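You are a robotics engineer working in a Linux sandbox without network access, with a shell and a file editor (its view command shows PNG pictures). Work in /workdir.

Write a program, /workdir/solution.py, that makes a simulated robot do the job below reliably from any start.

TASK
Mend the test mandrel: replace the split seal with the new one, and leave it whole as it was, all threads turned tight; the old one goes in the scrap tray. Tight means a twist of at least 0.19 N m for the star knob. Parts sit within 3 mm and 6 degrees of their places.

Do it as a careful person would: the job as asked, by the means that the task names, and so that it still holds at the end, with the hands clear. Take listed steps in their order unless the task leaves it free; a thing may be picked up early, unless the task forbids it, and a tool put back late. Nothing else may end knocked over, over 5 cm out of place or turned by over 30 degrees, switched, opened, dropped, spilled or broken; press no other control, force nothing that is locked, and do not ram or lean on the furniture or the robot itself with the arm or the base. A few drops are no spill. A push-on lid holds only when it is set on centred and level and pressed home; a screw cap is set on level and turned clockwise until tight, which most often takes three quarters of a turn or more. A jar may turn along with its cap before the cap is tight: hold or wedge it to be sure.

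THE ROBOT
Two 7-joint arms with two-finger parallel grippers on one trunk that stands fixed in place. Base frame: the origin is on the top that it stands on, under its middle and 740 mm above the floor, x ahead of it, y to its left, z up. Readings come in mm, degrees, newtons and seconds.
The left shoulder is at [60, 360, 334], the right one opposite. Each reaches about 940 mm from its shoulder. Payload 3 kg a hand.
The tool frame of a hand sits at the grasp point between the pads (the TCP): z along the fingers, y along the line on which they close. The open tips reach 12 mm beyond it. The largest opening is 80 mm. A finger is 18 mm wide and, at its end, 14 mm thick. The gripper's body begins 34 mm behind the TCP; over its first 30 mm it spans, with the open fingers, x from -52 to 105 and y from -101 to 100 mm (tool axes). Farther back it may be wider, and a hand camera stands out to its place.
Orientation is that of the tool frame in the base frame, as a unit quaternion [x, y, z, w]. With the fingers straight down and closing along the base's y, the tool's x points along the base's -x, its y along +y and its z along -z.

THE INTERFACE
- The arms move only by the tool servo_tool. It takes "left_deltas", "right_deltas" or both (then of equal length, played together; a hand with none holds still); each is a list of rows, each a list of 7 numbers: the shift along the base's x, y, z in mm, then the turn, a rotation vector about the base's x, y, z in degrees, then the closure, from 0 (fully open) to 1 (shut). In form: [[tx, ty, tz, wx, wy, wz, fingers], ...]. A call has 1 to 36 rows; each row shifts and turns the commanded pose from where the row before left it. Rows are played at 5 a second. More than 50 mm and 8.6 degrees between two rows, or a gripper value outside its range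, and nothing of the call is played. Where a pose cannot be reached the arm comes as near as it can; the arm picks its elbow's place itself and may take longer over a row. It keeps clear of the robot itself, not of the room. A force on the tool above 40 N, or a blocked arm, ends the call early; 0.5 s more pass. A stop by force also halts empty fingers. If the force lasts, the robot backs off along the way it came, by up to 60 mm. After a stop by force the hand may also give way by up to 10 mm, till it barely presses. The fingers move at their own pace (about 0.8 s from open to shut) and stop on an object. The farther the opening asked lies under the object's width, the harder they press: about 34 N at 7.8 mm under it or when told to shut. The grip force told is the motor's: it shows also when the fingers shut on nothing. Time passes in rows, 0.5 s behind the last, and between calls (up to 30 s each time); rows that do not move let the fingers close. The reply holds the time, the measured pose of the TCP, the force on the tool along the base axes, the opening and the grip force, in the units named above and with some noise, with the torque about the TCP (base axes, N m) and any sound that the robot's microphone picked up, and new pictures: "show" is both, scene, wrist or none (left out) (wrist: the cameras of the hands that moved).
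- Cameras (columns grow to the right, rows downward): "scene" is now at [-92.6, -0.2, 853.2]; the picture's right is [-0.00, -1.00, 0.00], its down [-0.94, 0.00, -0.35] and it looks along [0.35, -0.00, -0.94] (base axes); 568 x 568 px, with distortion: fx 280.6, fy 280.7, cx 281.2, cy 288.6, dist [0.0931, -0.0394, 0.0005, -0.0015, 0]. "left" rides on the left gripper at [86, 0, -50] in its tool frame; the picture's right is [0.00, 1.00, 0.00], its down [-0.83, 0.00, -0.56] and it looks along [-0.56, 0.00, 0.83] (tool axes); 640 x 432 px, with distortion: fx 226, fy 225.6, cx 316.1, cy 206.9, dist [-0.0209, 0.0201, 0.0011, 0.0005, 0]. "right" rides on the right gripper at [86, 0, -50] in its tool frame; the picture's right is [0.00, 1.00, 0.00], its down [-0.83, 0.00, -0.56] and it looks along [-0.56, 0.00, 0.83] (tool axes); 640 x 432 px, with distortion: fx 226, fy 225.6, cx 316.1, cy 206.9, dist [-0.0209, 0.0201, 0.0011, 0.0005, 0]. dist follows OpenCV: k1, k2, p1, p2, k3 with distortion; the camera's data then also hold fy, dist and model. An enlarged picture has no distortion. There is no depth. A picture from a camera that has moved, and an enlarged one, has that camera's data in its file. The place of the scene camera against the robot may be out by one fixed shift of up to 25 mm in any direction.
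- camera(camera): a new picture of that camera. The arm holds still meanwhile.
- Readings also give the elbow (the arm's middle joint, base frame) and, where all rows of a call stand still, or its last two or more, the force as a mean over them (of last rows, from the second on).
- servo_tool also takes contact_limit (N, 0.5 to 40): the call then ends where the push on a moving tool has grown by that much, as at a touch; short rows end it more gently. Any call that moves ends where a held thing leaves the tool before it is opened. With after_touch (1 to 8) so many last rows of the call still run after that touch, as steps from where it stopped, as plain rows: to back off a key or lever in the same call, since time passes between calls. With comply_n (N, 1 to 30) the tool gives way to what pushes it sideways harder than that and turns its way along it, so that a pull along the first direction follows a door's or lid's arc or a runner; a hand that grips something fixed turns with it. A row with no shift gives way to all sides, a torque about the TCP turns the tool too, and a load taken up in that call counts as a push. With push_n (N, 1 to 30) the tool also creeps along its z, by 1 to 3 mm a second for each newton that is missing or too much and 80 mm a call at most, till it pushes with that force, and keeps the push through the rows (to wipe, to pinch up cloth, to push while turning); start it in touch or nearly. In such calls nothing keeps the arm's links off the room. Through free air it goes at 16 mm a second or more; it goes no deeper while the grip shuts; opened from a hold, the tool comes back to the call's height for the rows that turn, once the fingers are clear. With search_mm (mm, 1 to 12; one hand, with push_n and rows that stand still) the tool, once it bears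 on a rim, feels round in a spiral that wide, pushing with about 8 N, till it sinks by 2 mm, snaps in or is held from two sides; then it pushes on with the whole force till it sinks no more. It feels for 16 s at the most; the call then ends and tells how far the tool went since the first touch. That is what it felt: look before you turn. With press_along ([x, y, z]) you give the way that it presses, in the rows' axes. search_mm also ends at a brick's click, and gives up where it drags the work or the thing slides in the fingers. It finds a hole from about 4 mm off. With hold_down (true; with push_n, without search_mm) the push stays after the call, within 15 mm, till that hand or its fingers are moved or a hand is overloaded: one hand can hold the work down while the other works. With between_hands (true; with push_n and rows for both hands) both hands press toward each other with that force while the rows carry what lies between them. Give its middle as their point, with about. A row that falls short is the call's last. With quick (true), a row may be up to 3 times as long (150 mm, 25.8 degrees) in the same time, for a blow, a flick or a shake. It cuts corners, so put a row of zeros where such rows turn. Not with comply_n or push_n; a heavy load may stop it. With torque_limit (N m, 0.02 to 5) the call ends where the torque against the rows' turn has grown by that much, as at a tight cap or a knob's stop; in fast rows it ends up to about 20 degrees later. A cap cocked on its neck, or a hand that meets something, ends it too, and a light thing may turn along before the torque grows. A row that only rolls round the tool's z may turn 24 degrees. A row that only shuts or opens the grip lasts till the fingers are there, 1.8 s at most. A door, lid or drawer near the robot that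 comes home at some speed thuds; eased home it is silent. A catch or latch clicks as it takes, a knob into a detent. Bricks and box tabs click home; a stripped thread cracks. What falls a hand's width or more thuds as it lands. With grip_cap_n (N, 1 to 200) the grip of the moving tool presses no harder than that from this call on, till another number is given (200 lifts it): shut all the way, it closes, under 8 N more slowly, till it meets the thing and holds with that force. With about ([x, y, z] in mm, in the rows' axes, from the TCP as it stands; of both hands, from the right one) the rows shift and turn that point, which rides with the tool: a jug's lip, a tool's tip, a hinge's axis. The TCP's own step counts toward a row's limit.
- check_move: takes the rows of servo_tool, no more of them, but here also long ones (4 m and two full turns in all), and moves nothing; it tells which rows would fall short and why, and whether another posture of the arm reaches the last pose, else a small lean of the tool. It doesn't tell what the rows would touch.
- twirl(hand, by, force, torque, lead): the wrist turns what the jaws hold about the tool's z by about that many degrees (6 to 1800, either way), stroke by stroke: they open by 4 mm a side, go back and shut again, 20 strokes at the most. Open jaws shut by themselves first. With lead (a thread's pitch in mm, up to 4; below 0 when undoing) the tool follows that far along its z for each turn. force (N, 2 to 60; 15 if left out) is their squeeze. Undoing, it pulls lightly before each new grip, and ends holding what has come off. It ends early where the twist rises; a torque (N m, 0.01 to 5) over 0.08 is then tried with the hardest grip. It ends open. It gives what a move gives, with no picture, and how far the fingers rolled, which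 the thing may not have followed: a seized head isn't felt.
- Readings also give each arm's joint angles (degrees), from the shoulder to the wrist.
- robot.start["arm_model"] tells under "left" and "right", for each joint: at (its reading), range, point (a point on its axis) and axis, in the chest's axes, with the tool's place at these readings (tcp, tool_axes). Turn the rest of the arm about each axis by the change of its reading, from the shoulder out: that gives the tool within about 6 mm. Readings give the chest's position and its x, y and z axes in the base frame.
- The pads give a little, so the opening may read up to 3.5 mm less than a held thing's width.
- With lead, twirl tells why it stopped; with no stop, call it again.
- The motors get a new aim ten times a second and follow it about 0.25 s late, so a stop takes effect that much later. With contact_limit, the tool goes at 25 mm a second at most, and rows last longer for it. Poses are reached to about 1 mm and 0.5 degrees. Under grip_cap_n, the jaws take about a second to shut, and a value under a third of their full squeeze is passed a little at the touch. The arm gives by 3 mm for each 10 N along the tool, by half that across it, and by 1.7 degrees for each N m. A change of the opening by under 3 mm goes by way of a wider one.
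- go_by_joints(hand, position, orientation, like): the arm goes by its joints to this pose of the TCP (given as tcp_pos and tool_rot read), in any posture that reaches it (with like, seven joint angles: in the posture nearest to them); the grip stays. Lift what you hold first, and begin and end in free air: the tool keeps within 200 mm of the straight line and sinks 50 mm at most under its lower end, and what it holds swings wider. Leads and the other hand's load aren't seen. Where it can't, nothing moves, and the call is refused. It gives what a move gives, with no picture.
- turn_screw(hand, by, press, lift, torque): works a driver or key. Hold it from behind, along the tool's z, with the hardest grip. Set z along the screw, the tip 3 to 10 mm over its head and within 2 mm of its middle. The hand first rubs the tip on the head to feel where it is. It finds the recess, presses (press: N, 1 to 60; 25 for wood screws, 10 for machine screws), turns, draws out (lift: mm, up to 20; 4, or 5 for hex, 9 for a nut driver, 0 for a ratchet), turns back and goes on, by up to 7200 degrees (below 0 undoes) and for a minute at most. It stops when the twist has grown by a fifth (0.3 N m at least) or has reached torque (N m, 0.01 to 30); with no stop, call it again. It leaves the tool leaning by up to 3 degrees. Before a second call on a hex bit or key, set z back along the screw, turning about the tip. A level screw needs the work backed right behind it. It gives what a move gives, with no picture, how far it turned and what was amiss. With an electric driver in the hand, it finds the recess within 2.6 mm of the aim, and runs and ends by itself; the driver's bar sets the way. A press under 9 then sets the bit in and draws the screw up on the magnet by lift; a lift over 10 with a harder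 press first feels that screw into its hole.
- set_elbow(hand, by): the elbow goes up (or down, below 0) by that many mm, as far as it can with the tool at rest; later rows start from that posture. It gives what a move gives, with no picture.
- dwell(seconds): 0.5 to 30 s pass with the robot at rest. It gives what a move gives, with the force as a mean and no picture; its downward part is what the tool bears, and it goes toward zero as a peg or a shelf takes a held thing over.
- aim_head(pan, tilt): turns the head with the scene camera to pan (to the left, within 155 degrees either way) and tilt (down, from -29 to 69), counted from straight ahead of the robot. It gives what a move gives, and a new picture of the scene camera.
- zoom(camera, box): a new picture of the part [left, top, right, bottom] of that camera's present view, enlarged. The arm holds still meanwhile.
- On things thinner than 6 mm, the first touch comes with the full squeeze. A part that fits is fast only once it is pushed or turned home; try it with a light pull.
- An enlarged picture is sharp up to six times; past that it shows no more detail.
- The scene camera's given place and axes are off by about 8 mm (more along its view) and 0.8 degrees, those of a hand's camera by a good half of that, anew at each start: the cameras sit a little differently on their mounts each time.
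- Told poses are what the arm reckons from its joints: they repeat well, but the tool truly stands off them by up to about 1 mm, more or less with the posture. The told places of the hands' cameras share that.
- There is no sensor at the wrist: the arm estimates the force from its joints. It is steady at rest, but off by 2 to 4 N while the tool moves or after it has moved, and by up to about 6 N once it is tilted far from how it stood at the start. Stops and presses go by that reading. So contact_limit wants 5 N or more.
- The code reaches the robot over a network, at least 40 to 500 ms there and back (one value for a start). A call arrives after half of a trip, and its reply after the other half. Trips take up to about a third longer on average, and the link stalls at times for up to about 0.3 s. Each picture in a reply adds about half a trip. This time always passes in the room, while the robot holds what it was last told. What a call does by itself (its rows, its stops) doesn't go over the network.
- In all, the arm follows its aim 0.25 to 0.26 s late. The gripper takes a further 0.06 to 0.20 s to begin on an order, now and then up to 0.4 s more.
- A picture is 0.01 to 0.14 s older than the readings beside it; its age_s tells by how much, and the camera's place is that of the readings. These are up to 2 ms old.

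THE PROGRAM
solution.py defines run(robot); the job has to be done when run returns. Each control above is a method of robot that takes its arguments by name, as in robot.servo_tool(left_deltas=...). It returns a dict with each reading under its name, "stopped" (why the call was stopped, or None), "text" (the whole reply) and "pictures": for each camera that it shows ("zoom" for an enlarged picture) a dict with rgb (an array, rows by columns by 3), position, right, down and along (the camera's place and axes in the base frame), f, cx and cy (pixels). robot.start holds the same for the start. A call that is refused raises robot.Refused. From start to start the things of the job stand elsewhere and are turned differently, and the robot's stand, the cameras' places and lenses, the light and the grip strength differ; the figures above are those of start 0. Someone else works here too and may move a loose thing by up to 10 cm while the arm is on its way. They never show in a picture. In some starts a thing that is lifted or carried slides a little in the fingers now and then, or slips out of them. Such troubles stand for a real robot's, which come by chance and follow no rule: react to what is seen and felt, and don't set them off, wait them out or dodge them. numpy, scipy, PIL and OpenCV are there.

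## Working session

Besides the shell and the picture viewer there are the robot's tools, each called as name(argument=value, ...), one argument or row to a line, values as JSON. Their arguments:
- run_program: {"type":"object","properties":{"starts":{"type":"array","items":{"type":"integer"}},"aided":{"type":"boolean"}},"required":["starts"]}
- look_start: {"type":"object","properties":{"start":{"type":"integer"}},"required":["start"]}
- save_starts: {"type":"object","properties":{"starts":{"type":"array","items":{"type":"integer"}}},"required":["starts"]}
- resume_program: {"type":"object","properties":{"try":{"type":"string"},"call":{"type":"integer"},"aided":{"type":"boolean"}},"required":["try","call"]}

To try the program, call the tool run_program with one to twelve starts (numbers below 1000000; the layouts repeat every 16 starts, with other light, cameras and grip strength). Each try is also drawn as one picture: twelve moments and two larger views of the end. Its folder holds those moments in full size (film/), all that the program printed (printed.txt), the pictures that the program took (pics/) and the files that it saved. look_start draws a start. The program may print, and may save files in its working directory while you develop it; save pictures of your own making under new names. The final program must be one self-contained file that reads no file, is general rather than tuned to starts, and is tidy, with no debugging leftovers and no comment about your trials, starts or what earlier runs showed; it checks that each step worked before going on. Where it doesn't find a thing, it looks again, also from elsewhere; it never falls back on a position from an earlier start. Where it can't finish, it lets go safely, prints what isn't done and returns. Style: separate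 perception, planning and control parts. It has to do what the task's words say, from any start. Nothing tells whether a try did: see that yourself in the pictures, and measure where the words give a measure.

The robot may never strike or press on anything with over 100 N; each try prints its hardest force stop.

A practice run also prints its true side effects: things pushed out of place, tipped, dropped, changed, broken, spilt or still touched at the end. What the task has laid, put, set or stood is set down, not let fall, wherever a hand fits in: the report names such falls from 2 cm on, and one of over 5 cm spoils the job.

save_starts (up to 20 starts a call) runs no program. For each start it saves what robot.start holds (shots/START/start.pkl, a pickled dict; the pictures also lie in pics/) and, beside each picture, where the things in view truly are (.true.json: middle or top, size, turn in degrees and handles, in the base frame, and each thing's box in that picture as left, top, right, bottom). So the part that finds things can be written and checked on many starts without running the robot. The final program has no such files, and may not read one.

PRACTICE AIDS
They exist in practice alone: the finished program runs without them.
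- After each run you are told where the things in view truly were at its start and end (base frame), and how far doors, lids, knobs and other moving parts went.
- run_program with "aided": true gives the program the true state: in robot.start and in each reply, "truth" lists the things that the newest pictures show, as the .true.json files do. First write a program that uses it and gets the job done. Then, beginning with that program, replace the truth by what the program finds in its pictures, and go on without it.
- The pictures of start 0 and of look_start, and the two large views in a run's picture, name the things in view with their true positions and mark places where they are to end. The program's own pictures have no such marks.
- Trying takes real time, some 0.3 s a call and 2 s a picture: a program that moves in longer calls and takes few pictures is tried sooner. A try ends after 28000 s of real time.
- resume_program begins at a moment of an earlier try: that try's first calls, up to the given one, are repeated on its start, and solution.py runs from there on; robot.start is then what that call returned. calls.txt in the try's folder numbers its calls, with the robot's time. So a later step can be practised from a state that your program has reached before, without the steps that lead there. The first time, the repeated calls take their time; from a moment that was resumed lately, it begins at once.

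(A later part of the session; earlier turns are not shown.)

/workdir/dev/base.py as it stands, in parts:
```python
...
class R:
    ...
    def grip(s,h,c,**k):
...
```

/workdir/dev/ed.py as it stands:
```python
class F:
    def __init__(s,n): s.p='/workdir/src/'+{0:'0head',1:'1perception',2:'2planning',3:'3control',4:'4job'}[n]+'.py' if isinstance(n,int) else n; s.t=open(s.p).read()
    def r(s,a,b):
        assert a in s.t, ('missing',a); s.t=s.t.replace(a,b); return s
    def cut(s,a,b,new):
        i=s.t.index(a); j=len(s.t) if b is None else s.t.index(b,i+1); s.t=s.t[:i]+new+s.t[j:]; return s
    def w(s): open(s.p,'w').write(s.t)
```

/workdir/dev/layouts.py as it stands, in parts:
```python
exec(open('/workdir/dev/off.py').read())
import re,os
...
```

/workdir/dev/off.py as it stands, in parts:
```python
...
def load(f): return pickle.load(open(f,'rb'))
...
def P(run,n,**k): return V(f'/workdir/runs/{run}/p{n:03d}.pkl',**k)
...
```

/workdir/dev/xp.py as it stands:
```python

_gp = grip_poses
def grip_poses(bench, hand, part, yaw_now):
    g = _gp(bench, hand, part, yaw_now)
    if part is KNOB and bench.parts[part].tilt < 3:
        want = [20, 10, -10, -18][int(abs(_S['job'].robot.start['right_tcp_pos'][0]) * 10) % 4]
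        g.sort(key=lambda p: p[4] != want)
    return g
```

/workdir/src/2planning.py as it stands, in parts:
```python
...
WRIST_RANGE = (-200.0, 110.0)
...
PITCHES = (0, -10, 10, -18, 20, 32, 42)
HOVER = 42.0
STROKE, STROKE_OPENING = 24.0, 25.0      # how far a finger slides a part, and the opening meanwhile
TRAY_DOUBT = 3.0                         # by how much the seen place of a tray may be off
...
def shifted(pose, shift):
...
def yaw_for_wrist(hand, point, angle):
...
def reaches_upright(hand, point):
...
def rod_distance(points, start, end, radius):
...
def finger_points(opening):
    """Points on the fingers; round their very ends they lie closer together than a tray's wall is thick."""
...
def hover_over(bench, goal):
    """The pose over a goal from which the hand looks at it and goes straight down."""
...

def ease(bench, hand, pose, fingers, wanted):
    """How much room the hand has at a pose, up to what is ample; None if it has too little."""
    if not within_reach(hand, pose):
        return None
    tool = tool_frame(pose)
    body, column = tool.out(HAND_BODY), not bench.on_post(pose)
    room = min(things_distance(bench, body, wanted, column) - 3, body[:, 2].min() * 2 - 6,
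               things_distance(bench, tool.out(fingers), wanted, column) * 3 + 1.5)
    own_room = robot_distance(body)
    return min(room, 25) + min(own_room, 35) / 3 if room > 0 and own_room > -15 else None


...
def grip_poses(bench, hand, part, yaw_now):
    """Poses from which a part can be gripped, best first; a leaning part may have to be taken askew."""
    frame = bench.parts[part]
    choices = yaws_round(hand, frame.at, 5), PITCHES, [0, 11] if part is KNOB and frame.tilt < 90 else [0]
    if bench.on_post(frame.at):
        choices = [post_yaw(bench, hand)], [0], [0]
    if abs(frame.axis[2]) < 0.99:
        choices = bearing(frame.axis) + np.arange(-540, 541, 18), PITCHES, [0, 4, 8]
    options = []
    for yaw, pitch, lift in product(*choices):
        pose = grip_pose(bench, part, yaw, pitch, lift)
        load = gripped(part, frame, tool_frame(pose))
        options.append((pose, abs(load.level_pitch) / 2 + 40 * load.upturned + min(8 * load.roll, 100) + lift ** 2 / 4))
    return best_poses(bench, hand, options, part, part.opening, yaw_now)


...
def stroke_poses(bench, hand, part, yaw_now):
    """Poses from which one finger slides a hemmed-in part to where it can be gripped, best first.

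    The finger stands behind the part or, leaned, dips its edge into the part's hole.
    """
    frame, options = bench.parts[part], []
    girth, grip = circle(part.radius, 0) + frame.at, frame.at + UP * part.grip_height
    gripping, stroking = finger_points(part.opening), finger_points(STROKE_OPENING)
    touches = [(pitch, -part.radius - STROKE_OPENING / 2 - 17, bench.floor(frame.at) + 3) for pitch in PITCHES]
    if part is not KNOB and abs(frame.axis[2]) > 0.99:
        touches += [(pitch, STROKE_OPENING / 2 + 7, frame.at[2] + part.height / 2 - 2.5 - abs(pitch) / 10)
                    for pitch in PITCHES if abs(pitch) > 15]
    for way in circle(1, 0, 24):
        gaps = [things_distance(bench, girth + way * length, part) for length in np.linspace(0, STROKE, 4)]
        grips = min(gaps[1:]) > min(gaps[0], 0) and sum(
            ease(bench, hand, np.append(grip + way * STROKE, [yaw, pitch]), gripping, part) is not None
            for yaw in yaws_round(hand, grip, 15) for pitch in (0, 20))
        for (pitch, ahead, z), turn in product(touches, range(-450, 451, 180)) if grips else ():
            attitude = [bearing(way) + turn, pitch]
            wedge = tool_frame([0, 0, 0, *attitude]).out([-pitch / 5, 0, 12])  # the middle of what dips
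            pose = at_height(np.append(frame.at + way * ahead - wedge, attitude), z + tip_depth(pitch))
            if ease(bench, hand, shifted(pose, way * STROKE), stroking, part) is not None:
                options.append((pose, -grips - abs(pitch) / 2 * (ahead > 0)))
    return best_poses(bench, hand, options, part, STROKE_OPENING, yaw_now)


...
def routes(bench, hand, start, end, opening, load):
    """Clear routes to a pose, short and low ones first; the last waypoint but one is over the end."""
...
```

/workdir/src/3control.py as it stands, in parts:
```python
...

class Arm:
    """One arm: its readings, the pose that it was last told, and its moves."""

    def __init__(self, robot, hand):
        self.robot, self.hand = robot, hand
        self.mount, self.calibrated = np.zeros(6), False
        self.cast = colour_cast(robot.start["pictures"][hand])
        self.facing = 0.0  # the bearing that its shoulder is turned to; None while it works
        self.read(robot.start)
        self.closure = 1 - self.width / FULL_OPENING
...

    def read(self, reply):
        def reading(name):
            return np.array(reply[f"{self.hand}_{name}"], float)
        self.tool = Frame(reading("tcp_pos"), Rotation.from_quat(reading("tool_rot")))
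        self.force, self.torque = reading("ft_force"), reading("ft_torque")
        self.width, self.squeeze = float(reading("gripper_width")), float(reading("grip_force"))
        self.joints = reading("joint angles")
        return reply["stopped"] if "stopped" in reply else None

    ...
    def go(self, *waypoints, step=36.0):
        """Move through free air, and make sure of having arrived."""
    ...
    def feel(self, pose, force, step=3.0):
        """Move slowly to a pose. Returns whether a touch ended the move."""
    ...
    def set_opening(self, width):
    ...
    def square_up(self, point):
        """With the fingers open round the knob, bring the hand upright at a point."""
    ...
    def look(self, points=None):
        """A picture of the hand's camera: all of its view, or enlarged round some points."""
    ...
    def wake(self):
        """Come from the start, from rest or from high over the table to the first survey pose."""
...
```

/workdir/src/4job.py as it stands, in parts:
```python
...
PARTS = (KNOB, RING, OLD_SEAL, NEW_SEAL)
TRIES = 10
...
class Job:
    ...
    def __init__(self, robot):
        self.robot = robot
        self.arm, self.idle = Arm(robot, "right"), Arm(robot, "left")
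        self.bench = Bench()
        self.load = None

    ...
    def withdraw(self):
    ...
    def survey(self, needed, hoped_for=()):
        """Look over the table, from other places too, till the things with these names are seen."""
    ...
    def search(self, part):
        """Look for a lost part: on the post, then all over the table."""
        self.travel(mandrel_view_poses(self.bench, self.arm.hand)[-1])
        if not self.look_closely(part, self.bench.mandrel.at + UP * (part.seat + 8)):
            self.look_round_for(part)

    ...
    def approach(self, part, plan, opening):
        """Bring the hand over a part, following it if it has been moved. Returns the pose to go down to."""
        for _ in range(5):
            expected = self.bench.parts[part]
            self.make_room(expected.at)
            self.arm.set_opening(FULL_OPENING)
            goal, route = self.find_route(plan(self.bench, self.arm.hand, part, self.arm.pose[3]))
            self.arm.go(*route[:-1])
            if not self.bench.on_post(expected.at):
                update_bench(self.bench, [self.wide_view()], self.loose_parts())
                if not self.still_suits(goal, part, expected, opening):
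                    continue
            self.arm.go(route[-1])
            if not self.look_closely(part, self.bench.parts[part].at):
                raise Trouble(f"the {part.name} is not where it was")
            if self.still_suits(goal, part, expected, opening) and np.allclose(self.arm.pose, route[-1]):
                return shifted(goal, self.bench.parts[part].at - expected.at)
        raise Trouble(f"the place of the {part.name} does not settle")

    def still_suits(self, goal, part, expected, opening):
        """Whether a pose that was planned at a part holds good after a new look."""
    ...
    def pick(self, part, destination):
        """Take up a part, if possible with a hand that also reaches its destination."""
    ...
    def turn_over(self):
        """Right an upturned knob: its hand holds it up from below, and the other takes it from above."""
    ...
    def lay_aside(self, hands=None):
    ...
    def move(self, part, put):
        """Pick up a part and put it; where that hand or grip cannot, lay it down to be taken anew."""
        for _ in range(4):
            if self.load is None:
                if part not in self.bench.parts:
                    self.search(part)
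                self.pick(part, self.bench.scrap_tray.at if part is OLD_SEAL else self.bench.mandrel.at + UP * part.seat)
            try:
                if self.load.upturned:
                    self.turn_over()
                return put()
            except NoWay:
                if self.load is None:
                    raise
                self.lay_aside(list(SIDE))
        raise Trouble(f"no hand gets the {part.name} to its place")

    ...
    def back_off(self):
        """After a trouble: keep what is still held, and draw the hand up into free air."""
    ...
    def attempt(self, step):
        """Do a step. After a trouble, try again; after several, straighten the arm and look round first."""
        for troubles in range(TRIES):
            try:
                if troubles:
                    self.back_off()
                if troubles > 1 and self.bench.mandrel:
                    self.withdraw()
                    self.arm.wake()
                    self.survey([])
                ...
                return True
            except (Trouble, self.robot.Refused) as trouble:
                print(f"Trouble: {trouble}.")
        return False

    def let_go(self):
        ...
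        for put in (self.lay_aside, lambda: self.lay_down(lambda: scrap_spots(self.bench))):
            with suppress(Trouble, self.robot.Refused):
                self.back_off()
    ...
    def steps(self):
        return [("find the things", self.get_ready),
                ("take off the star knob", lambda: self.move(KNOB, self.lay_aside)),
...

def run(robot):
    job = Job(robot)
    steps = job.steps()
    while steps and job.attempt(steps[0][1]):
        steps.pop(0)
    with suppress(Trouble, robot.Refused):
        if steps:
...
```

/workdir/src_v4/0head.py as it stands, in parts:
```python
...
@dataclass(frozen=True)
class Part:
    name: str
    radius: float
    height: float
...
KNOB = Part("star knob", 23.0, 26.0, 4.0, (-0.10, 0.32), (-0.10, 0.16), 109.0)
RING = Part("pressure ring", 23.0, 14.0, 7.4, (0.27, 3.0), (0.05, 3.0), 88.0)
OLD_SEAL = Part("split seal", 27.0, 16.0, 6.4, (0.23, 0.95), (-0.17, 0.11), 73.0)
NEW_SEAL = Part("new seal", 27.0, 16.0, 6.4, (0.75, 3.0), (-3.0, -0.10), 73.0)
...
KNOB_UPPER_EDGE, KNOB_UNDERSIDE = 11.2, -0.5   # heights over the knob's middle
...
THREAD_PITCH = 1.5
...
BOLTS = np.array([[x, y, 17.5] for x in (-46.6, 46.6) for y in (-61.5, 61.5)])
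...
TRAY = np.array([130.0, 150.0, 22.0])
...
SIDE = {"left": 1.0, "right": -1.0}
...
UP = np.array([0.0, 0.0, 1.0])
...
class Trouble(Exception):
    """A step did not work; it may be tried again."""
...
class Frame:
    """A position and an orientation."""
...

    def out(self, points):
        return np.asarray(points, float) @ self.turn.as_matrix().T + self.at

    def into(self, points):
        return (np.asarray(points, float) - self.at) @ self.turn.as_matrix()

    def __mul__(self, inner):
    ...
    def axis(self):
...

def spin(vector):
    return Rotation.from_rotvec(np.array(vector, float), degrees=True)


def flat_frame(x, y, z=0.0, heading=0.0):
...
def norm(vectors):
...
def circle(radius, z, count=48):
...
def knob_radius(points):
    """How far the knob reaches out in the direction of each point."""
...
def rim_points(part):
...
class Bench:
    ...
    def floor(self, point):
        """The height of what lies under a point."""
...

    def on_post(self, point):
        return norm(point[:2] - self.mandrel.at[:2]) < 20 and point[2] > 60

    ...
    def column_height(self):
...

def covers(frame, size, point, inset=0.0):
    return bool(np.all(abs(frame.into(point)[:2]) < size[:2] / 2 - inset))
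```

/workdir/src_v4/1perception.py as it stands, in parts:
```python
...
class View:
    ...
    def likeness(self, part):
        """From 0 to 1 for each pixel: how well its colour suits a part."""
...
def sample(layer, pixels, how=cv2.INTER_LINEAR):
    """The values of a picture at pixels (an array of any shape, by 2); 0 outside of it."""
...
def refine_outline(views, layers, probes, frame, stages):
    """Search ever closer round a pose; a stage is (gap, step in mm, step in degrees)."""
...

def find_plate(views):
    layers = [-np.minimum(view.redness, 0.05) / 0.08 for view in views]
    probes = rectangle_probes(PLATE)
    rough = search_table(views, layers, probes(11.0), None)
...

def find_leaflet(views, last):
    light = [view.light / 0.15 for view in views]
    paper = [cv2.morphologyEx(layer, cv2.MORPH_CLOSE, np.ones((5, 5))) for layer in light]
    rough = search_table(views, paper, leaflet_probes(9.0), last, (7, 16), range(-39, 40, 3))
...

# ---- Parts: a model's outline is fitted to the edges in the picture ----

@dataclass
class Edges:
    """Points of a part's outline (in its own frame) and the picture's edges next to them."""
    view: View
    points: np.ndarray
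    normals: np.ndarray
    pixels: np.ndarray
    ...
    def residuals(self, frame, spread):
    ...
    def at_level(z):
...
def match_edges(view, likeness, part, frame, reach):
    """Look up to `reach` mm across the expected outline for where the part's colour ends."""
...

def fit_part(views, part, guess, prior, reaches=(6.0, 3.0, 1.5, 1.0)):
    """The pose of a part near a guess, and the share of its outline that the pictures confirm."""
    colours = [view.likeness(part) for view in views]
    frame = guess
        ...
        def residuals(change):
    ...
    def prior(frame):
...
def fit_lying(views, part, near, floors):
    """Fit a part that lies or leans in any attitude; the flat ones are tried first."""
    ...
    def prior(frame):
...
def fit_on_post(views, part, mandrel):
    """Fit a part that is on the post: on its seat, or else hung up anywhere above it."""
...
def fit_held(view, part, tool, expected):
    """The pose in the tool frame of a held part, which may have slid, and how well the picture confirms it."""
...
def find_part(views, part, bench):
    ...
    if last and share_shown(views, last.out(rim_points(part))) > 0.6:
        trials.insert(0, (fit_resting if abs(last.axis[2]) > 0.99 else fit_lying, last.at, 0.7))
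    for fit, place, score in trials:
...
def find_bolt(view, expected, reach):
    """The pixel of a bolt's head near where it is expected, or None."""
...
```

View /workdir/pics/m.png

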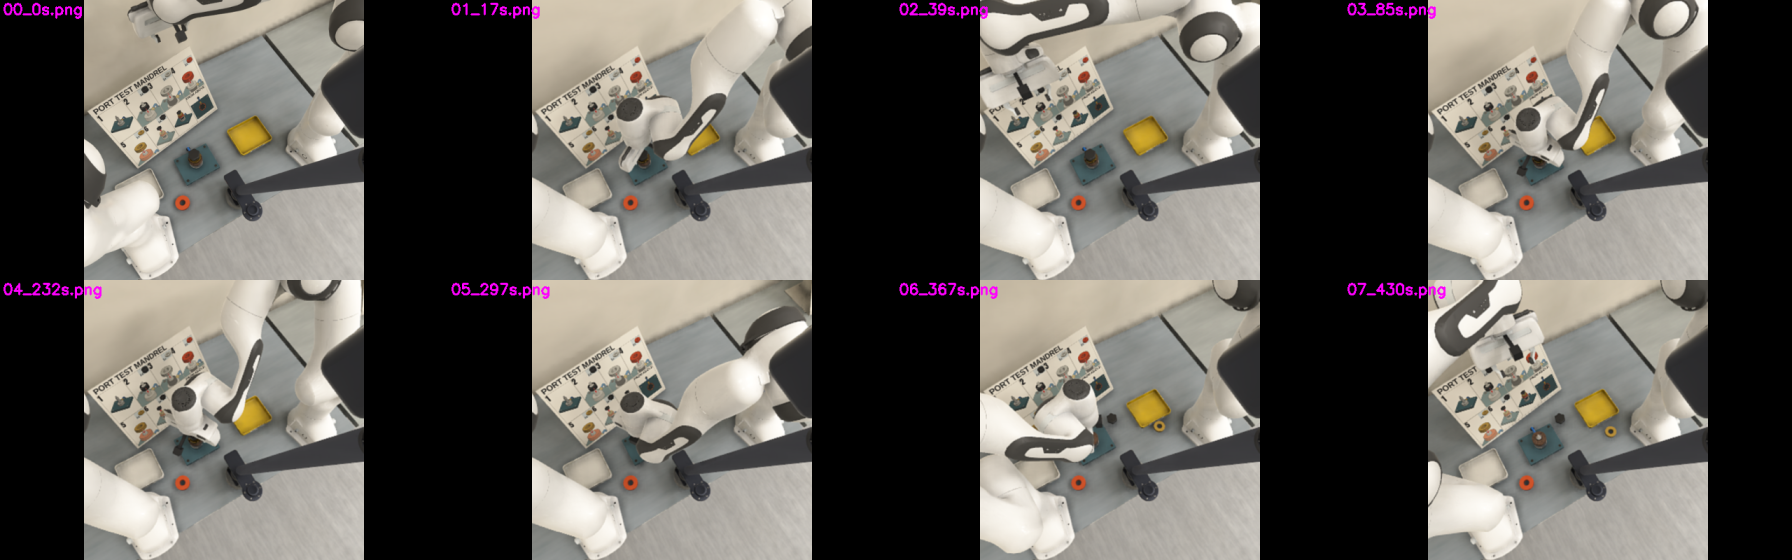

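```bash
cd /workdir && python3 - <<'E'
import glob,re
for f in sorted(glob.glob('runs/02[89]_start*/log.txt')+glob.glob('runs/030_start*/log.txt')):
    q=[[int(x) for x in m.split()] for m in re.findall(r' q \[(.*?)\]',open(f).read())]
    print(f.split('/')[1][-8:],min(a[0] for a in q),max(a[0] for a in q),min(a[2] for a in q),max(a[2] for a in q),end=' | ')
E
python3 - <<'E'
exec(open('/workdir/dev/ed.py').read())
F(3).r('''        """Move to a pose close by and trim away what the arm is left off it sideways."""
        self.go(pose, step=12.0)
        for _ in range(4):
            miss = (self.tool.at - pose[:3]) * [1, 1, 0]
            if norm(miss) < tolerance:
                return
''','''        """Move to a pose close by and trim away what the arm is left off it, above all sideways."""
        self.go(pose, step=12.0)
        for _ in range(4):
            miss = self.tool.at - pose[:3]
            miss[2] *= abs(miss[2]) > 1
            if norm(miss) < tolerance:
                return
''').r('''    def square_up(self, point):
        """With the fingers open round the knob, bring the hand upright at a point."""
        self.set_opening(max(self.width, KNOB.opening))
        self.go(np.append(point, [self.pose[3], 0.0]))
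''','''    def square_up(self, axis, z):
        """With the fingers open round the knob, bring the hand upright where turning has centred it."""
        self.set_opening(max(self.width, KNOB.opening))
        centre = np.clip(self.pose[:2], axis[:2] - 1.3, axis[:2] + 1.3)
        self.go(np.append(centre, [z, self.pose[3], 0.0]))
''').r('''    def reach_down(self''','''    @property
    def contorted(self):
        """Whether the shoulder and the upper arm have wound far against each other."""
        return abs(self.joints[0]) > 135 or abs(self.joints[2]) > 105

    def reach_down(self''').w()
F(4).r('''            centre = np.clip(arm.pose[:2], grip[:2] - 1, grip[:2] + 1)
            arm.square_up(np.append(centre, min(grip[2] + turns * THREAD_PITCH, highest)))
''','''            arm.square_up(grip, min(grip[2] + turns * THREAD_PITCH, highest))
''').r('arm.square_up(np.append(knob.at[:2], max(arm.pose[2], KNOB.seat + KNOB.grip_height)))','arm.square_up(knob.at, max(arm.pose[2], KNOB.seat + KNOB.grip_height))'
).r('''        arm.feel(shifted(goal, -UP), 7 if part is KNOB else 14, step=1.0 if part is KNOB else 2.5)
''','''        if part is KNOB:
            arm.feel(shifted(goal, -2.5 * UP), 7, step=1.0)
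        else:
            arm.feel(shifted(goal, -UP), 14, step=2.5)
''').r('''        options = ((goal, route) for goal in goals for route in islice(
            routes(self.bench, self.arm.hand, self.arm.pose, hover_over(self.bench, goal), self.arm.width, self.load), 6))
        for goal, route in islice(options, checks):
''','''        if self.arm.contorted:
            with suppress(NoWay):
                self.straighten()
        options = ((goal, route) for goal in goals
                   for route in islice(self.routes_to(hover_over(self.bench, goal)), 6))
        for goal, route in islice(options, checks):
''').r('''    def find_route(self''','''    def routes_to(self, pose):
        return routes(self.bench, self.arm.hand, self.arm.pose, pose, self.arm.width, self.load)

    def find_route(self''').r('routes(self.bench, arm.hand, arm.pose, pose, arm.width, self.load):','self.routes_to(pose):'
).r('''    def use(self, hand):''','''    def straighten(self):
        self.withdraw()
        self.arm.wake()

    def use(self, hand):''').r('''                    self.withdraw()
                    self.arm.wake()
                    self.survey([])''','''                    self.straighten()
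                    self.survey([])''').w()
E
cd /workdir; cat build.sh; awk 'length>110 {print FILENAME": "FNR": "length}' src/*.py
```

```text
8_start1 -74 100 -61 142 | _start11 1 114 -64 54 | _start12 0 100 -83 55 | _start13 -14 142 -64 84 | 8_start2 -16 102 -64 84 | _start30 -29 106 -62 94 | 8_start4 -12 102 -50 80 | 8_start5 -27 103 -59 84 | 8_start8 -15 91 -66 73 | 8_start9 -74 108 -67 138 | start100 -24 103 -54 80 | start101 -27 115 -61 84 | start102 -18 103 -56 74 | start103 -51 117 -61 126 | start104 10 98 -62 36 | start105 -74 98 -60 138 | start106 -64 100 -62 138 | start107 11 96 -62 38 | start108 7 96 -89 66 | start109 -13 103 -61 83 | start110 -29 106 -62 94 | start111 -73 140 -62 145 | _start32 -14 58 -58 84 | _start33 -77 164 -129 163 | _start34 -18 103 -61 84 | _start35 -96 116 -64 157 | _start36 -27 104 -58 80 | _start37 -63 117 -62 129 | _start39 -27 142 -64 90 | _start40 4 74 -55 38 | _start41 -28 104 -65 90 | _start42 -29 106 -64 94 | _start43 7 96 -62 66 | _start47 -80 95 -63 143 | #!/bin/sh
# usage: build.sh [dev] [extra files]
cd /workdir
cat src/0head.py src/1perception.py src/2planning.py src/3control.py src/4job.py > solution.py
if [ "$1" = dev ]; then shift; cat dev/harness.py "$@" >> solution.py; fi
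python3 -c "import solution"
src/1perception.py: 251: 111
src/1perception.py: 302: 112
src/1perception.py: 319: 111
src/1perception.py: 392: 111
src/1perception.py: 518: 112
src/2planning.py: 117: 111
src/2planning.py: 168: 114
src/2planning.py: 209: 120
src/2planning.py: 232: 111
src/2planning.py: 278: 112
src/2planning.py: 339: 111
src/2planning.py: 347: 118
src/3control.py: 75: 114
src/3control.py: 177: 113
src/4job.py: 103: 112
src/4job.py: 161: 111
src/4job.py: 221: 111
src/4job.py: 250: 114
src/4job.py: 405: 111
src/4job.py: 417: 121
```

```bash
cd /workdir && python3 - <<'E'
exec(open('/workdir/dev/ed.py').read())
F(4).r('''        if self.arm.contorted:
            with suppress(NoWay):
                self.straighten()
''','').cut('''        for _ in range(4):
            if self.load is None:
                if part not in''','''        raise Trouble(f"no hand gets the''','''        for _ in range(5):
            if self.load is None:
                if part not in self.bench.parts:
                    self.search(part)
                seat = self.bench.mandrel.at + UP * part.seat
                self.pick(part, self.bench.scrap_tray.at if part is OLD_SEAL else seat)
            try:
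                if self.load.upturned:
                    self.turn_over()
                return put()
            except NoWay:
                if self.load is None:
                    raise
                if self.arm.contorted:
                    self.straighten()
                else:
                    self.lay_aside(list(SIDE))
''').w()
E
for f in 0head 1perception 2planning 3control 4job; do awk -v f=$f 'length>108 {print f":"FNR": "$0}' src/$f.py; done
```

```text
1perception:29:         self.redness, self.warmth, self.greenness = red - self.light, red - blue, 2 * self.light - red - blue
1perception:189:         frame, rim = refine_outline(views, shine, tray_rim_probes, guess, [(2.5, 1.2, 1.0), (1.5, 0.4, 0.3)])
1perception:251:     return np.any([norm(at_level(z)) < knob_radius(at_level(z)) for z in (KNOB_UNDERSIDE, KNOB_UPPER_EDGE)], 0)
1perception:291:     step = norm(sum(sample(view.rgb, line + k * aside + across) - sample(view.rgb, line + k * aside - across)
1perception:302:     shift = offsets[best] + 0.25 * np.clip((after - before) / np.maximum(2 * top - before - after, 1e-3), -1, 1)
1perception:319:             return np.concatenate([e.residuals(trial, reach / 4) for e in edges] + [prior(trial), change / 10])
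1perception:392:     """The pose in the tool frame of a held part, which may have slid, and how well the picture confirms it."""
1perception:400:         fits += [fit_part([view], part, Frame(guess.at, guess.turn * turn), prior, (8.0, 5.0, 2.5, 1.2, 1.0))
1perception:518:         bolts = [(view, bolt, find_bolt(view, plate.out(bolt), bolt_reach)) for view in views for bolt in BOLTS]
1perception:526:             edges = [match_edges(view, view.likeness(top_part), top_part, top, edge_reach) for view in views]
2planning:117:                   for part, frame in bench.parts.items() if part is not wanted and not bench.on_post(frame.at)]
2planning:168:     return [yaw_for_wrist(hand, point, angle) for angle in np.arange(WRIST_RANGE[0] + 5, WRIST_RANGE[1], spacing)]
2planning:209:         options.append((pose, abs(load.level_pitch) / 2 + 40 * load.upturned + min(8 * load.roll, 100) + lift ** 2 / 4))
2planning:232:     touches = [(pitch, -part.radius - STROKE_OPENING / 2 - 17, bench.floor(frame.at) + 3) for pitch in PITCHES]
2planning:278:     return any((ease(bench, hand, np.append(pose[:3], [yaw, 0]), fingers, load.part) or 0) > 22 for yaw in yaws)
2planning:339:     tips = np.vstack([finger_points(opening)] + ([load.frame.out(rim_points(load.part)[::4])] if load else []))
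2planning:347:     for (leaving, arriving), detour in product(((145, 145), (100, 145), (145, 100), (175, 175), (320, 320)), detours):
3control:44:             change = np.append(after.at - before.at, (after.turn * before.turn.inv()).as_rotvec(degrees=True))
3control:75:             if norm(self.tool.at - self.aim.at) < 3 and (self.tool.turn * self.aim.turn.inv()).magnitude() < 0.04:
3control:177:         return moved * Frame(np.array(model["tcp"], float), Rotation.from_matrix(np.array(model["tool_axes"]).T))
4job:100:         return self.arm.look(self.bench.mandrel.out(np.vstack([BOLTS, circle(24, self.bench.column_height())])))
4job:158:         """Make sure that the load is still held. Returns whether it is seen how it lies in the fingers now."""
4job:218:         """Bring the first hand that can over a part, which is slid clear if need be. Returns the grip pose."""
4job:247:         hands.sort(key=lambda hand: (not reaches_upright(hand, frame.at), not reaches_upright(hand, destination)))
4job:330:         return covers(self.bench.scrap_tray, TRAY, seal.at, OLD_SEAL.radius - 2) and abs(seal.axis[2]) > 0.99
4job:402:         self.bench.parts.update({part: self.bench.mandrel * flat_frame(0, 0, part.seat) for part in PARTS[:3]})
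4job:478:                 ("lay the split seal in the scrap tray", lambda: self.move(OLD_SEAL, self.lay_in_scrap_tray)),
```

```bash
cd /workdir && cp -r src src_v5 && awk 'length>100' src/*.py | wc -l; which black ruff yapf autopep8 pyflakes flake8 pylint; python3 -m pyflakes --version; for f in 0head 1perception 2planning 3control 4job; do awk -v f=$f 'length>100 && length<=108 {print substr(f,1,1)":"FNR":"$0}' src/$f.py; done
```

```text
100
0:160:    return np.interp(abs(wrap(angle, 360 / KNOB_LOBES)), np.linspace(0, 180 / KNOB_LOBES, 3), KNOB_RADII)
0:164:    """The edge loops of a part in its own frame, each with the way (up or down) its flat side faces."""
0:199:                if other is not part and not self.on_post(frame.at) and norm((frame.at - point)[:2]) < 30}
1:133:            inner, outer = (view.project(places[:, None] + spin(UP * heading).apply(p)) for p in pairs)
1:168:    frame, score = best_fit(refine_outline(views, layers, probes, rough * flat_frame(0, 0, 0, quarter),
1:169:                                           [(7.0, 3.5, 3.0), (4.0, 1.2, 1.0)]) for quarter in (0, 90))
1:190:        fill = outline_contrast(views, colour, floor, frame.at[:1], frame.at[1:2], [frame.heading])[0]
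1:191:        seen = share_shown(views, frame.out(tray_rim_probes(0.0)[0])) > 0.55 and rim > 0.2 and fill > 0.1
1:208:    frame, score = refine_outline(views, light, leaflet_probes, rough, [(6.0, 3.5, 0.8), (4.0, 1.2, 0.3)])
1:209:    if last and refine_outline(views, light, leaflet_probes, last, [(4.0, 1.5, 0.4)])[1] > score - 0.2:
1:294:    inside, outside = sample(likeness, line - depth * across), sample(likeness, line + depth * across)
1:312:        edges = [match_edges(view, colour, part, frame, reach) for view, colour in zip(views, colours)]
1:366:    for tilt, heading in product((25, 55, 88, 150) if part is KNOB else (25, 55, 88), range(0, 360, 45)):
1:381:        return seated[0], min(seated[1] / 0.7, 1.0)  # its lower edge may not show against the part under it
1:386:    higher = best_fit(fit_part(views, part, Frame(seat + UP * rise, turn), prior, (8.0, 5.0, 2.5, 1.2, 1.0))
1:387:                      for rise in range(5, int(STUD_TOP + 15 - part.seat), 7) for turn in lobe_turns(part))
1:395:        return np.append((held.at - expected.at) * [0.1, 1.0, 0.1], (held.axis - expected.axis)[1] * 30)
1:402:        frame, support = max(fits, key=lambda fit: fit[1] - norm(tool.into(fit[0].at) - expected.at) / 150)
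1:409:    """Places on the table where a patch of a part's colour and size stands out, with their scores."""
1:415:    mark, likeness = (sample(layer, pixels) * shown for layer in (view.mark(part), view.likeness(part)))
1:420:        total, share = (cv2.filter2D(values, -1, region / region.sum()) for values in (layer, shown))
1:434:    """The pose of a loose part, where it was last or else lying flat elsewhere; None if it is not seen."""
1:442:        if support + 0.2 * min(score, 1) > 0.9:  # a wide picture shows a lean too roughly to improve on it
1:448:    """Bring the bench up to date with wide pictures. Returns the names of the things that are seen."""
1:473:    pixels = view.project(np.stack([*np.meshgrid(grid, grid), np.zeros((len(grid),) * 2)], -1) + expected)
1:474:    paint = cv2.GaussianBlur(sample(view.light - 3 * np.minimum(view.redness, 0.1), pixels), (0, 0), 1)
1:509:        return np.concatenate([np.sign(misses) * np.sqrt(2 * np.log1p(misses ** 2)), values / spreads]
2:21:    return Frame(np.array(pose[:3], float), spin(UP * pose[3]) * FINGERS_DOWN * spin([0, pose[4], 0]))
2:106:    """From the walls and all on the table, but for a wanted part and, if so told, the mandrel's column."""
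2:116:    distances += [rod_distance(frame.into(points), -UP * part.height / 2, UP * part.height / 2, part.radius)
2:127:    """Points on the fingers; round their very ends they lie closer together than a tray's wall is thick."""
2:129:    ends = [np.insert(box_surface(low[:2], high[:2], 1.5), 2, low[2], axis=1) for low, high in boxes[:2]]
2:156:    ranked = sorted(((room - cost - abs(pose[3] - yaw_now) / 20, pose) for room, cost, pose in scored
2:198:    """Poses from which a part can be gripped, best first; a leaning part may have to be taken askew."""
2:200:    choices = yaws_round(hand, frame.at, 5), PITCHES, [0, 11] if part is KNOB and frame.tilt < 90 else [0]
2:218:    """The shift that a finger at a pose gives a part: it draws it by its hole, or else pushes it."""
2:234:        touches += [(pitch, STROKE_OPENING / 2 + 7, frame.at[2] + part.height / 2 - 2.5 - abs(pitch) / 10)
2:237:        gaps = [things_distance(bench, girth + way * length, part) for length in np.linspace(0, STROKE, 4)]
2:239:            ease(bench, hand, np.append(grip + way * STROKE, [yaw, pitch]), gripping, part) is not None
2:243:            wedge = tool_frame([0, 0, 0, *attitude]).out([-pitch / 5, 0, 12])  # the middle of what dips
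2:244:            pose = at_height(np.append(frame.at + way * ahead - wedge, attitude), z + tip_depth(pitch))
2:256:    """The pose that grips a held-up knob from above, with the fingers between those of the giver."""
2:268:    """The pose at which a load bears on what lies under a spot, or comes as near as the fingers let it."""
2:284:    pitches = [level] if PITCHES[3] - 2 < level < PITCHES[-2] + 2 else [p for p in PITCHES if p * level > 0]
2:338:    """Clear routes to a pose, short and low ones first; the last waypoint but one is over the end."""
2:354:    """Poses from which the hand's camera looks down on the table; each round looks from elsewhere."""
2:370:        return [np.append(over, [post_yaw(bench, hand) + SIDE[hand] * turn, 0]) for turn in (90, -90, 0)]
3:11:FINGERS_UP = np.array([0.0, 15, 55, 150, 150, 155, -90])  # over the table, for the other hand to take from
3:38:        self.aim, self.pose = self.tool, np.append(self.tool.at, [likely + wrap(yaw - likely), pitch])
3:41:        frames = [self.aim] + [tool_frame(pose) for pose in steps_along(self.pose, waypoints, step, turn)]
3:98:            self.read(self.robot.servo_tool(**{f"{self.hand}_deltas": [[0.0] * 6 + [self.closure]]}))
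3:127:                                             lead=float(np.copysign(THREAD_PITCH, degrees)), **options))
3:135:        """With the fingers open round the knob, bring the hand upright where turning has centred it."""
3:162:            pixels = local[:, :2] / np.maximum(local[:, 2:], 20) * whole["f"] + [whole["cx"], whole["cy"]]
4:92:                parts = [part for part in PARTS if part.name in missing or part in self.loose_parts()]
4:103:        """Look at the mandrel from several sides to learn its axis and how the hand's camera sits."""
4:109:            views, self.bench.mandrel, 1.0 if self.idle.calibrated else 20.0, stack[-1] if stack else None)
4:111:        self.bench.parts.update({part: self.bench.mandrel * flat_frame(0, 0, part.seat) for part in stack})
4:120:        """Look for a part under the hand, if need be from a second side. Returns its pose, or None."""
4:143:        for pose in chain(*(survey_poses(self.arm.hand, number) for number in range(SURVEY_ROUNDS))):
4:173:        """Bring the hand over a part, following it if it has been moved. Returns the pose to go down to."""
4:187:            if self.still_suits(goal, part, expected, opening) and np.allclose(self.arm.pose, route[-1]):
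4:207:            arm.play([shifted(start, UP * 6), shifted(start, UP * 6 + shift), shifted(start, UP + shift)],
4:232:        if grip[2] > highest - 1.5:  # it barely sits on the stud, and must find the thread to leave it
4:255:        if self.arm.feel(hover_over(self.bench, self.arm.pose), 22, step=5.0) or not self.arm.holding:
4:260:        """Right an upturned knob: its hand holds it up from below, and the other takes it from above."""
4:294:        """Set the load down on the first of some spots that can be had, and see that it lies there."""
4:305:                    and ease(self.bench, arm.hand, goal, finger_points(part.opening), part) is not None):
4:333:        """Centre the load over the post and lower it till its middle is at a height, or under it."""
4:409:        """Pick up a part and put it; where that hand or grip cannot, lay it down to be taken anew."""
4:449:        """Do a step. After a trouble, try again; after several, straighten the arm and look round first."""
4:464:        """Set down what is still held: on a free spot, in the tray, or else right under the hand."""
4:494:    print(f"Not done: {'; '.join(name for name, _ in steps)}." if steps else "The mandrel is mended.")which: no black in (/usr/local/sbin:/usr/local/bin:/usr/sbin:/usr/bin:/sbin:/bin)
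which: no ruff in (/usr/local/sbin:/usr/local/bin:/usr/sbin:/usr/bin:/sbin:/bin)
which: no yapf in (/usr/local/sbin:/usr/local/bin:/usr/sbin:/usr/bin:/sbin:/bin)
which: no autopep8 in (/usr/local/sbin:/usr/local/bin:/usr/sbin:/usr/bin:/sbin:/bin)
which: no pyflakes in (/usr/local/sbin:/usr/local/bin:/usr/sbin:/usr/bin:/sbin:/bin)
which: no flake8 in (/usr/local/sbin:/usr/local/bin:/usr/sbin:/usr/bin:/sbin:/bin)
which: no pylint in (/usr/local/sbin:/usr/local/bin:/usr/sbin:/usr/bin:/sbin:/bin)
python3.13: No module named pyflakes
```

```bash
cd /workdir && python3 - <<'E'
exec(open('/workdir/dev/ed.py').read())
F(0).r('''    def on_post(self, point):
''','''    def seat(self, part):
        return self.mandrel * flat_frame(0, 0, part.seat)

    def on_post(self, point):
''').r('''    def out(self, points):
''','''    def out(self, points):
        """Points of this frame, as seen from outside of it."""
''').r('''    def into(self, points):
''','''    def into(self, points):
        """Outside points, as seen from this frame."""
''').r('''def spin(vector):
''','''def spin(vector):
    """The turn about a vector by as many degrees as it is long."""
''').r('''def covers(frame, size, point, inset=0.0):
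''','''def covers(frame, size, point, inset=0.0):
    """Whether a point lies over a block of some size."""
''').r('''class Part:
    name: str''','''class Part:
    """A round part of the mandrel: its size and colour, and where it belongs."""
    name: str''').w()
F(1).r('''        self.redness, self.warmth, self.greenness = red - self.light, red - blue, 2 * self.light - red - blue
''','''        self.redness, self.warmth = red - self.light, red - blue
        self.greenness = 2 * self.light - red - blue
''').r('''        frame, rim = refine_outline(views, shine, tray_rim_probes, guess, [(2.5, 1.2, 1.0), (1.5, 0.4, 0.3)])
''','''        stages = [(2.5, 1.2, 1.0), (1.5, 0.4, 0.3)]
        frame, rim = refine_outline(views, shine, tray_rim_probes, guess, stages)
''').r('''    return np.any([norm(at_level(z)) < knob_radius(at_level(z)) for z in (KNOB_UNDERSIDE, KNOB_UPPER_EDGE)], 0)
''','''    crossings = [at_level(z) for z in (KNOB_UNDERSIDE, KNOB_UPPER_EDGE)]
    return np.any([norm(crossing) < knob_radius(crossing) for crossing in crossings], axis=0)
''').r('''    step = norm(sum(sample(view.rgb, line + k * aside + across) - sample(view.rgb, line + k * aside - across)
                    for k in (-1.2, 0, 1.2)) / 3)
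''','''    band = np.array([line + k * aside for k in (-1.2, 0, 1.2)])
    step = norm(np.mean(sample(view.rgb, band + across) - sample(view.rgb, band - across), axis=0))
''').r('''    shift = offsets[best] + 0.25 * np.clip((after - before) / np.maximum(2 * top - before - after, 1e-3), -1, 1)
''','''    skew = (after - before) / np.maximum(2 * top - before - after, 1e-3)
    shift = offsets[best] + 0.25 * np.clip(skew, -1, 1)
''').r('''            return np.concatenate([e.residuals(trial, reach / 4) for e in edges] + [prior(trial), change / 10])
''','''            misses = [e.residuals(trial, reach / 4) for e in edges]
            return np.concatenate([*misses, prior(trial), change / 10])
''').r('''    """The pose in the tool frame of a held part, which may have slid, and how well the picture confirms it."""
''','''    """Fit a held part, which may have slid in the fingers; its pose is given in the tool frame."""
''').r('prior, (8.0, 5.0, 2.5, 1.2, 1.0))','prior, WIDE_SEARCH)').r('reaches=(6.0, 3.0, 1.5, 1.0)','reaches=NEAR_SEARCH').r('''# ---- Parts: a model's outline is fitted to the edges in the picture ----

''','''# ---- Parts: a model's outline is fitted to the edges in the picture ----
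# A fit is a pose and its support: the share of the outline that the pictures confirm.

NEAR_SEARCH = (6.0, 3.0, 1.5, 1.0)  # how far from the outline edges are sought, round by round
WIDE_SEARCH = (8.0, 5.0, 2.5, 1.2, 1.0)


''').r('''    """The pose of a part near a guess, and the share of its outline that the pictures confirm."""
''','''    """Fit a part near a guess; `prior` gives the residuals of what else is known of its pose."""
''').r('''        bolts = [(view, bolt, find_bolt(view, plate.out(bolt), bolt_reach)) for view in views for bolt in BOLTS]
''','''        bolts = [(view, bolt, find_bolt(view, plate.out(bolt), bolt_reach))
                 for view, bolt in product(views, BOLTS)]
''').r('''            edges = [match_edges(view, view.likeness(top_part), top_part, top, edge_reach) for view in views]
''','''            edges = [match_edges(view, view.likeness(top_part), top_part, top, edge_reach)
                     for view in views]
''').r('''def find_plate(views):
''','''def find_plate(views):
    """Find the mandrel's blue-green plate; None if it is not well seen."""
''').r('''def find_leaflet(views, last):
''','''def find_leaflet(views, last):
    """Find the bright card of instructions that stands on the table; None if it is not well seen."""
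''').w()
F(2).r('''    distances += [rod_distance(frame.into(points), -UP * part.height / 2, UP * part.height / 2, part.radius)
                  for part, frame in bench.parts.items() if part is not wanted and not bench.on_post(frame.at)]
''','''    for part, frame in bench.parts.items():
        if part is not wanted and not bench.on_post(frame.at):
            top = UP * part.height / 2
            distances.append(rod_distance(frame.into(points), -top, top, part.radius))
''').r('''    return [yaw_for_wrist(hand, point, angle) for angle in np.arange(WRIST_RANGE[0] + 5, WRIST_RANGE[1], spacing)]
''','''    return yaw_for_wrist(hand, point, np.arange(WRIST_RANGE[0] + 5, WRIST_RANGE[1], spacing))
''').r('''        options.append((pose, abs(load.level_pitch) / 2 + 40 * load.upturned + min(8 * load.roll, 100) + lift ** 2 / 4))
''','''        awkwardness = abs(load.level_pitch) / 2 + 40 * load.upturned + min(8 * load.roll, 100)
        options.append((pose, awkwardness + lift ** 2 / 4))
''').r('''    touches = [(pitch, -part.radius - STROKE_OPENING / 2 - 17, bench.floor(frame.at) + 3) for pitch in PITCHES]
''','''    # A touch: the pitch, how far the TCP stands ahead of the part, and the height of the fingertips.
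    behind = -part.radius - STROKE_OPENING / 2 - 17
    touches = [(pitch, behind, bench.floor(frame.at) + 3) for pitch in PITCHES]
''').r('''    return any((ease(bench, hand, np.append(pose[:3], [yaw, 0]), fingers, load.part) or 0) > 22 for yaw in yaws)
''','''    rooms = (ease(bench, hand, np.append(pose[:3], [yaw, 0]), fingers, load.part) for yaw in yaws)
    return any(room is not None and room > 22 for room in rooms)
''').r('''    tips = np.vstack([finger_points(opening)] + ([load.frame.out(rim_points(load.part)[::4])] if load else []))
    middle = [205, -50 * SIDE[hand], 190]
''','''    tips = finger_points(opening)
    if load:
        tips = np.vstack([tips, load.frame.out(rim_points(load.part)[::4])])
    heights = (145, 145), (100, 145), (145, 100), (175, 175), (320, 320)
    middle = [205, -50 * SIDE[hand], 190]
''').r('product(((145, 145), (100, 145), (145, 100), (175, 175), (320, 320)), detours)','product(heights, detours)'
).r('''    """The shift that a finger at a pose gives a part: it draws it by its hole, or else pushes it."""
''','''    """The shift that the fingers give a part from a pose: they draw it by its wall, or else push it."""
''').r('''    """Poses from which one finger slides a hemmed-in part to where it can be gripped, best first.

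    The finger stands behind the part or, leaned, dips its edge into the part's hole.
''','''    """Poses from which a hemmed-in part is shifted to where it can be gripped, best first.

    One finger stands behind the part to push it or, leaned, dips into its hole to pinch its wall.
''').r('# how far a finger slides a part, and the opening meanwhile','# how far a hemmed-in part is shifted, and at what opening'
).r('''def ease(bench, hand''','''def room_at(bench, hand''').r('(ease(','(room_at(').r(' ease(',' room_at(').w()
F(3).r('''            change = np.append(after.at - before.at, (after.turn * before.turn.inv()).as_rotvec(degrees=True))
''','''            change = change_between(before, after)
''').r('''            if norm(self.tool.at - self.aim.at) < 3 and (self.tool.turn * self.aim.turn.inv()).magnitude() < 0.04:
''','''            miss = change_between(self.aim, self.tool)
            if norm(miss[:3]) < 3 and norm(miss[3:]) < 2.3:
''').r('''class Arm:
''','''def change_between(before, after):
    """The shift and the rotation vector that lead from one frame to another."""
    return np.append(after.at - before.at, (after.turn * before.turn.inv()).as_rotvec(degrees=True))


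class Arm:
''').r('''        return moved * Frame(np.array(model["tcp"], float), Rotation.from_matrix(np.array(model["tool_axes"]).T))
''','''        tool_turn = Rotation.from_matrix(np.array(model["tool_axes"]).T)
        return moved * Frame(np.array(model["tcp"], float), tool_turn)
''').r('''    def read(self, reply):
''','''    def read(self, reply):
        """Take in the readings of a reply. Returns why the call was stopped, or None."""
''').r('''return reply["stopped"] if "stopped" in reply else None''','''return reply.get("stopped")''').w()
F(4).r(' ease(',' room_at(').r('''        return self.arm.look(self.bench.mandrel.out(np.vstack([BOLTS, circle(24, self.bench.column_height())])))
''','''        top = circle(24, self.bench.column_height())
        return self.arm.look(self.bench.mandrel.out(np.vstack([BOLTS, top])))
''').r('''"""Make sure that the load is still held. Returns whether it is seen how it lies in the fingers now."""''','''"""Make sure that the load is still held. Returns whether its pose in the fingers was seen."""'''
).r('''"""Bring the first hand that can over a part, which is slid clear if need be. Returns the grip pose."""''','''"""Bring the first hand that can over a part, shifted clear if need be. Returns the grip pose."""'''
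).r('''        hands.sort(key=lambda hand: (not reaches_upright(hand, frame.at), not reaches_upright(hand, destination)))
''','''        hands.sort(key=lambda hand: [not reaches_upright(hand, point) for point in (frame.at, destination)])
''').r('''        return covers(self.bench.scrap_tray, TRAY, seal.at, OLD_SEAL.radius - 2) and abs(seal.axis[2]) > 0.99
''','''        return seal.is_flat and covers(self.bench.scrap_tray, TRAY, seal.at, OLD_SEAL.radius - 2)
''').r('self.bench.mandrel * flat_frame(0, 0, part.seat) for part in PARTS[:3]','self.bench.seat(part) for part in (KNOB, RING, OLD_SEAL)'
).r('self.bench.mandrel * flat_frame(0, 0, part.seat) for part in stack','self.bench.seat(part) for part in stack'
).r('''                seat = self.bench.mandrel.at + UP * part.seat
                self.pick(part, self.bench.scrap_tray.at if part is OLD_SEAL else seat)
''','''                destination = self.bench.scrap_tray if part is OLD_SEAL else self.bench.seat(part)
                self.pick(part, destination.at)
''').r('''        seat = self.bench.mandrel.at + UP * part.seat
''','''        seat = self.bench.seat(part).at
''').r('self.bench.mandrel.at + UP * (part.seat + 8)','self.bench.seat(part).at + 8 * UP'
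).cut('''        return [("find the things"''','''

def run(robot)''','''        return [
            ("find the things", self.get_ready),
            ("take off the star knob", lambda: self.move(KNOB, self.lay_aside)),
            ("take off the pressure ring", lambda: self.move(RING, self.lay_aside)),
            ("lay the split seal in the scrap tray", lambda: self.move(OLD_SEAL, self.lay_in_scrap_tray)),
            ("fit the new seal", lambda: self.move(NEW_SEAL, self.slide_onto_post)),
            ("refit the pressure ring", lambda: self.move(RING, self.slide_onto_post)),
            ("screw the star knob on tight", lambda: self.move(KNOB, self.screw_on)),
            ("see that the split seal still lies in the scrap tray", self.check_scrap),
        ]
''').r('''        self.robot = robot
        self.arm, self.idle''','''        # A refused call, or a fit that breaks down on a bad picture, counts as a trouble too.
        self.troubles = (Trouble, robot.Refused, ValueError, LookupError, cv2.error)
        self.arm, self.idle''').r('''        for troubles in range(TRIES):
            try:
                if troubles:
                    self.back_off()
                if troubles > 1 and''','''        for failures in range(TRIES):
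            try:
                if failures:
                    self.back_off()
                if failures > 1 and''').r('except (Trouble, self.robot.Refused) as trouble','except self.troubles as trouble').r('suppress(Trouble, self.robot.Refused)','suppress(*self.troubles)').r('suppress(Trouble, robot.Refused)','suppress(*job.troubles)').w()
F(0).r('''    @property
    def heading(self):''','''    @property
    def is_flat(self):
        """Whether it lies level, either way up."""
        return abs(self.axis[2]) > 0.99

    @property
    def heading(self):''').w()
F(1).r('abs(last.axis[2]) > 0.99','last.is_flat').w()
F(2).r('if abs(frame.axis[2]) < 0.99:','if not frame.is_flat:').r('and abs(frame.axis[2]) > 0.99:','and frame.is_flat:').w()
E
grep -n "self.robot\|0\.99" src/4job.py src/2planning.py src/1perception.py; awk 'length>108 {print FILENAME": "FNR": "$0}' src/*.py; ./build.sh dev && python3 - <<'E'
import ast,builtins,re
s=''.join(open(f'/workdir/src/{n}.py').read() for n in ('0head','1perception','2planning','3control','4job'))
t=ast.parse(s)
defs={n.name for n in ast.walk(t) if isinstance(n,(ast.FunctionDef,ast.ClassDef))}|{n.id for n in ast.walk(t) if isinstance(n,ast.Name) and isinstance(n.ctx,ast.Store)}|{a.arg for a in ast.walk(t) if isinstance(a,ast.arg)}|{a.asname or a.name for n in ast.walk(t) if isinstance(n,(ast.Import,ast.ImportFrom)) for a in n.names}
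used={n.id for n in ast.walk(t) if isinstance(n,ast.Name) and isinstance(n.ctx,ast.Load)}; attrs={n.attr for n in ast.walk(t) if isinstance(n,ast.Attribute) and isinstance(n.ctx,ast.Load)}
print('undefined',used-defs-set(dir(builtins))); print('unused',defs-used-attrs)
print('attrs unused',{n.attr for n in ast.walk(t) if isinstance(n,ast.Attribute) and isinstance(n.ctx,ast.Store)}-attrs)
E
grep -n "self.robot\|\.robot" dev/drop.py dev/mkresume.py dev/xp.py | head; python3 -c "
import pickle; d=pickle.load(open('shots/0/start.pkl','rb')); print(type(d), 'stopped' in d)"
```

```text
undefined {'trouble'}
unused {'__init__', '_', '__mul__', 'run'}
attrs unused {'force'}
dev/drop.py:6:    if _D['rng'] is None: _D['rng'] = np.random.default_rng(int(np.asarray(self.robot.start['pictures']['right']['rgb']).sum()) % 100000 + SEED)
dev/drop.py:13:        self.read(self.robot.servo_tool(**{f'{self.hand}_deltas': rows}))
dev/drop.py:14:        self.read(self.robot.servo_tool(**{f'{self.hand}_deltas': [[0.0] * 6 + [1.0]]}))
dev/mkresume.py:22:def _i2(self,robot):
dev/mkresume.py:23:    _fake(robot); _init2(self,robot); BY={{p.name:p for p in PARTS}}
dev/xp.py:6:        want = [20, 10, -10, -18][int(abs(_S['job'].robot.start['right_tcp_pos'][0]) * 10) % 4]
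<class 'dict'> True
```

```bash
cd /workdir && python3 - <<'E'
exec(open('/workdir/dev/ed.py').read())
F(3).r('''        self.force, self.torque = reading("ft_force"), reading("ft_torque")
''','''        self.torque, self.joints = reading("ft_torque"), reading("joint angles")
''').r('''        self.joints = reading("joint angles")
''','').w()
F('/workdir/dev/xp.py').r("_S['job'].robot","_S['job'].arm.robot").w()
E
cat > dev/cmp.py <<'E'
import sys
exec(open('/workdir/dev/off.py').read().replace("/workdir/src/","/workdir/%s/"%sys.argv[1]))
v=P('030_start33',425); f,s=fit_lying([v],KNOB,np.array([190,32,37.]),[15.]); print(f.at,f.tilt,s)
v=P('030_start33',477); f,s=fit_held(v,KNOB,v.tool,v.load.frame); print(f.at,f.tilt,s)
v=P('030_start32',61); f,s=fit_on_post([v],RING,v.bench.mandrel); print(f.at,f.tilt,s)
print(grip_poses(v.bench,'right',NEW_SEAL,0)[:3])
v=P('029_start104',26); print(stroke_poses(v.bench,'right',NEW_SEAL,0)[:2])
E
python3 dev/cmp.py src_v5; python3 dev/cmp.py src; ./build.sh dev
```

```text
[189.92  31.25  37.07] 82.6940543298373 0.8833333333333333
[-0.32  0.72  3.6 ] 179.89629098515448 0.9493670886075949
[194.27  78.95  87.61] 0.028416224553208122 1.0
[array([ 65.64, 166.1 ,  14.4 , 104.39,   0.  ]), array([ 65.64, 166.1 ,  14.4 ,  89.39,   0.  ]), array([ 65.64, 166.1 ,  14.4 , 119.39,   0.  ])]
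[array([186.15, 190.55,  29.79, -30.  ,  20.  ]), array([190.09, 187.43,  29.83, 135.  , -18.  ])]
[189.92  31.25  37.07] 82.6940543298373 0.8833333333333333
[-0.32  0.72  3.6 ] 179.89629098515448 0.9493670886075949
[194.27  78.95  87.61] 0.028416224553208122 1.0
[array([ 65.64, 166.1 ,  14.4 , 104.39,   0.  ]), array([ 65.64, 166.1 ,  14.4 ,  89.39,   0.  ]), array([ 65.64, 166.1 ,  14.4 , 119.39,   0.  ])]
[array([186.15, 190.55,  29.79, -30.  ,  20.  ]), array([190.09, 187.43,  29.83, 135.  , -18.  ])]
```

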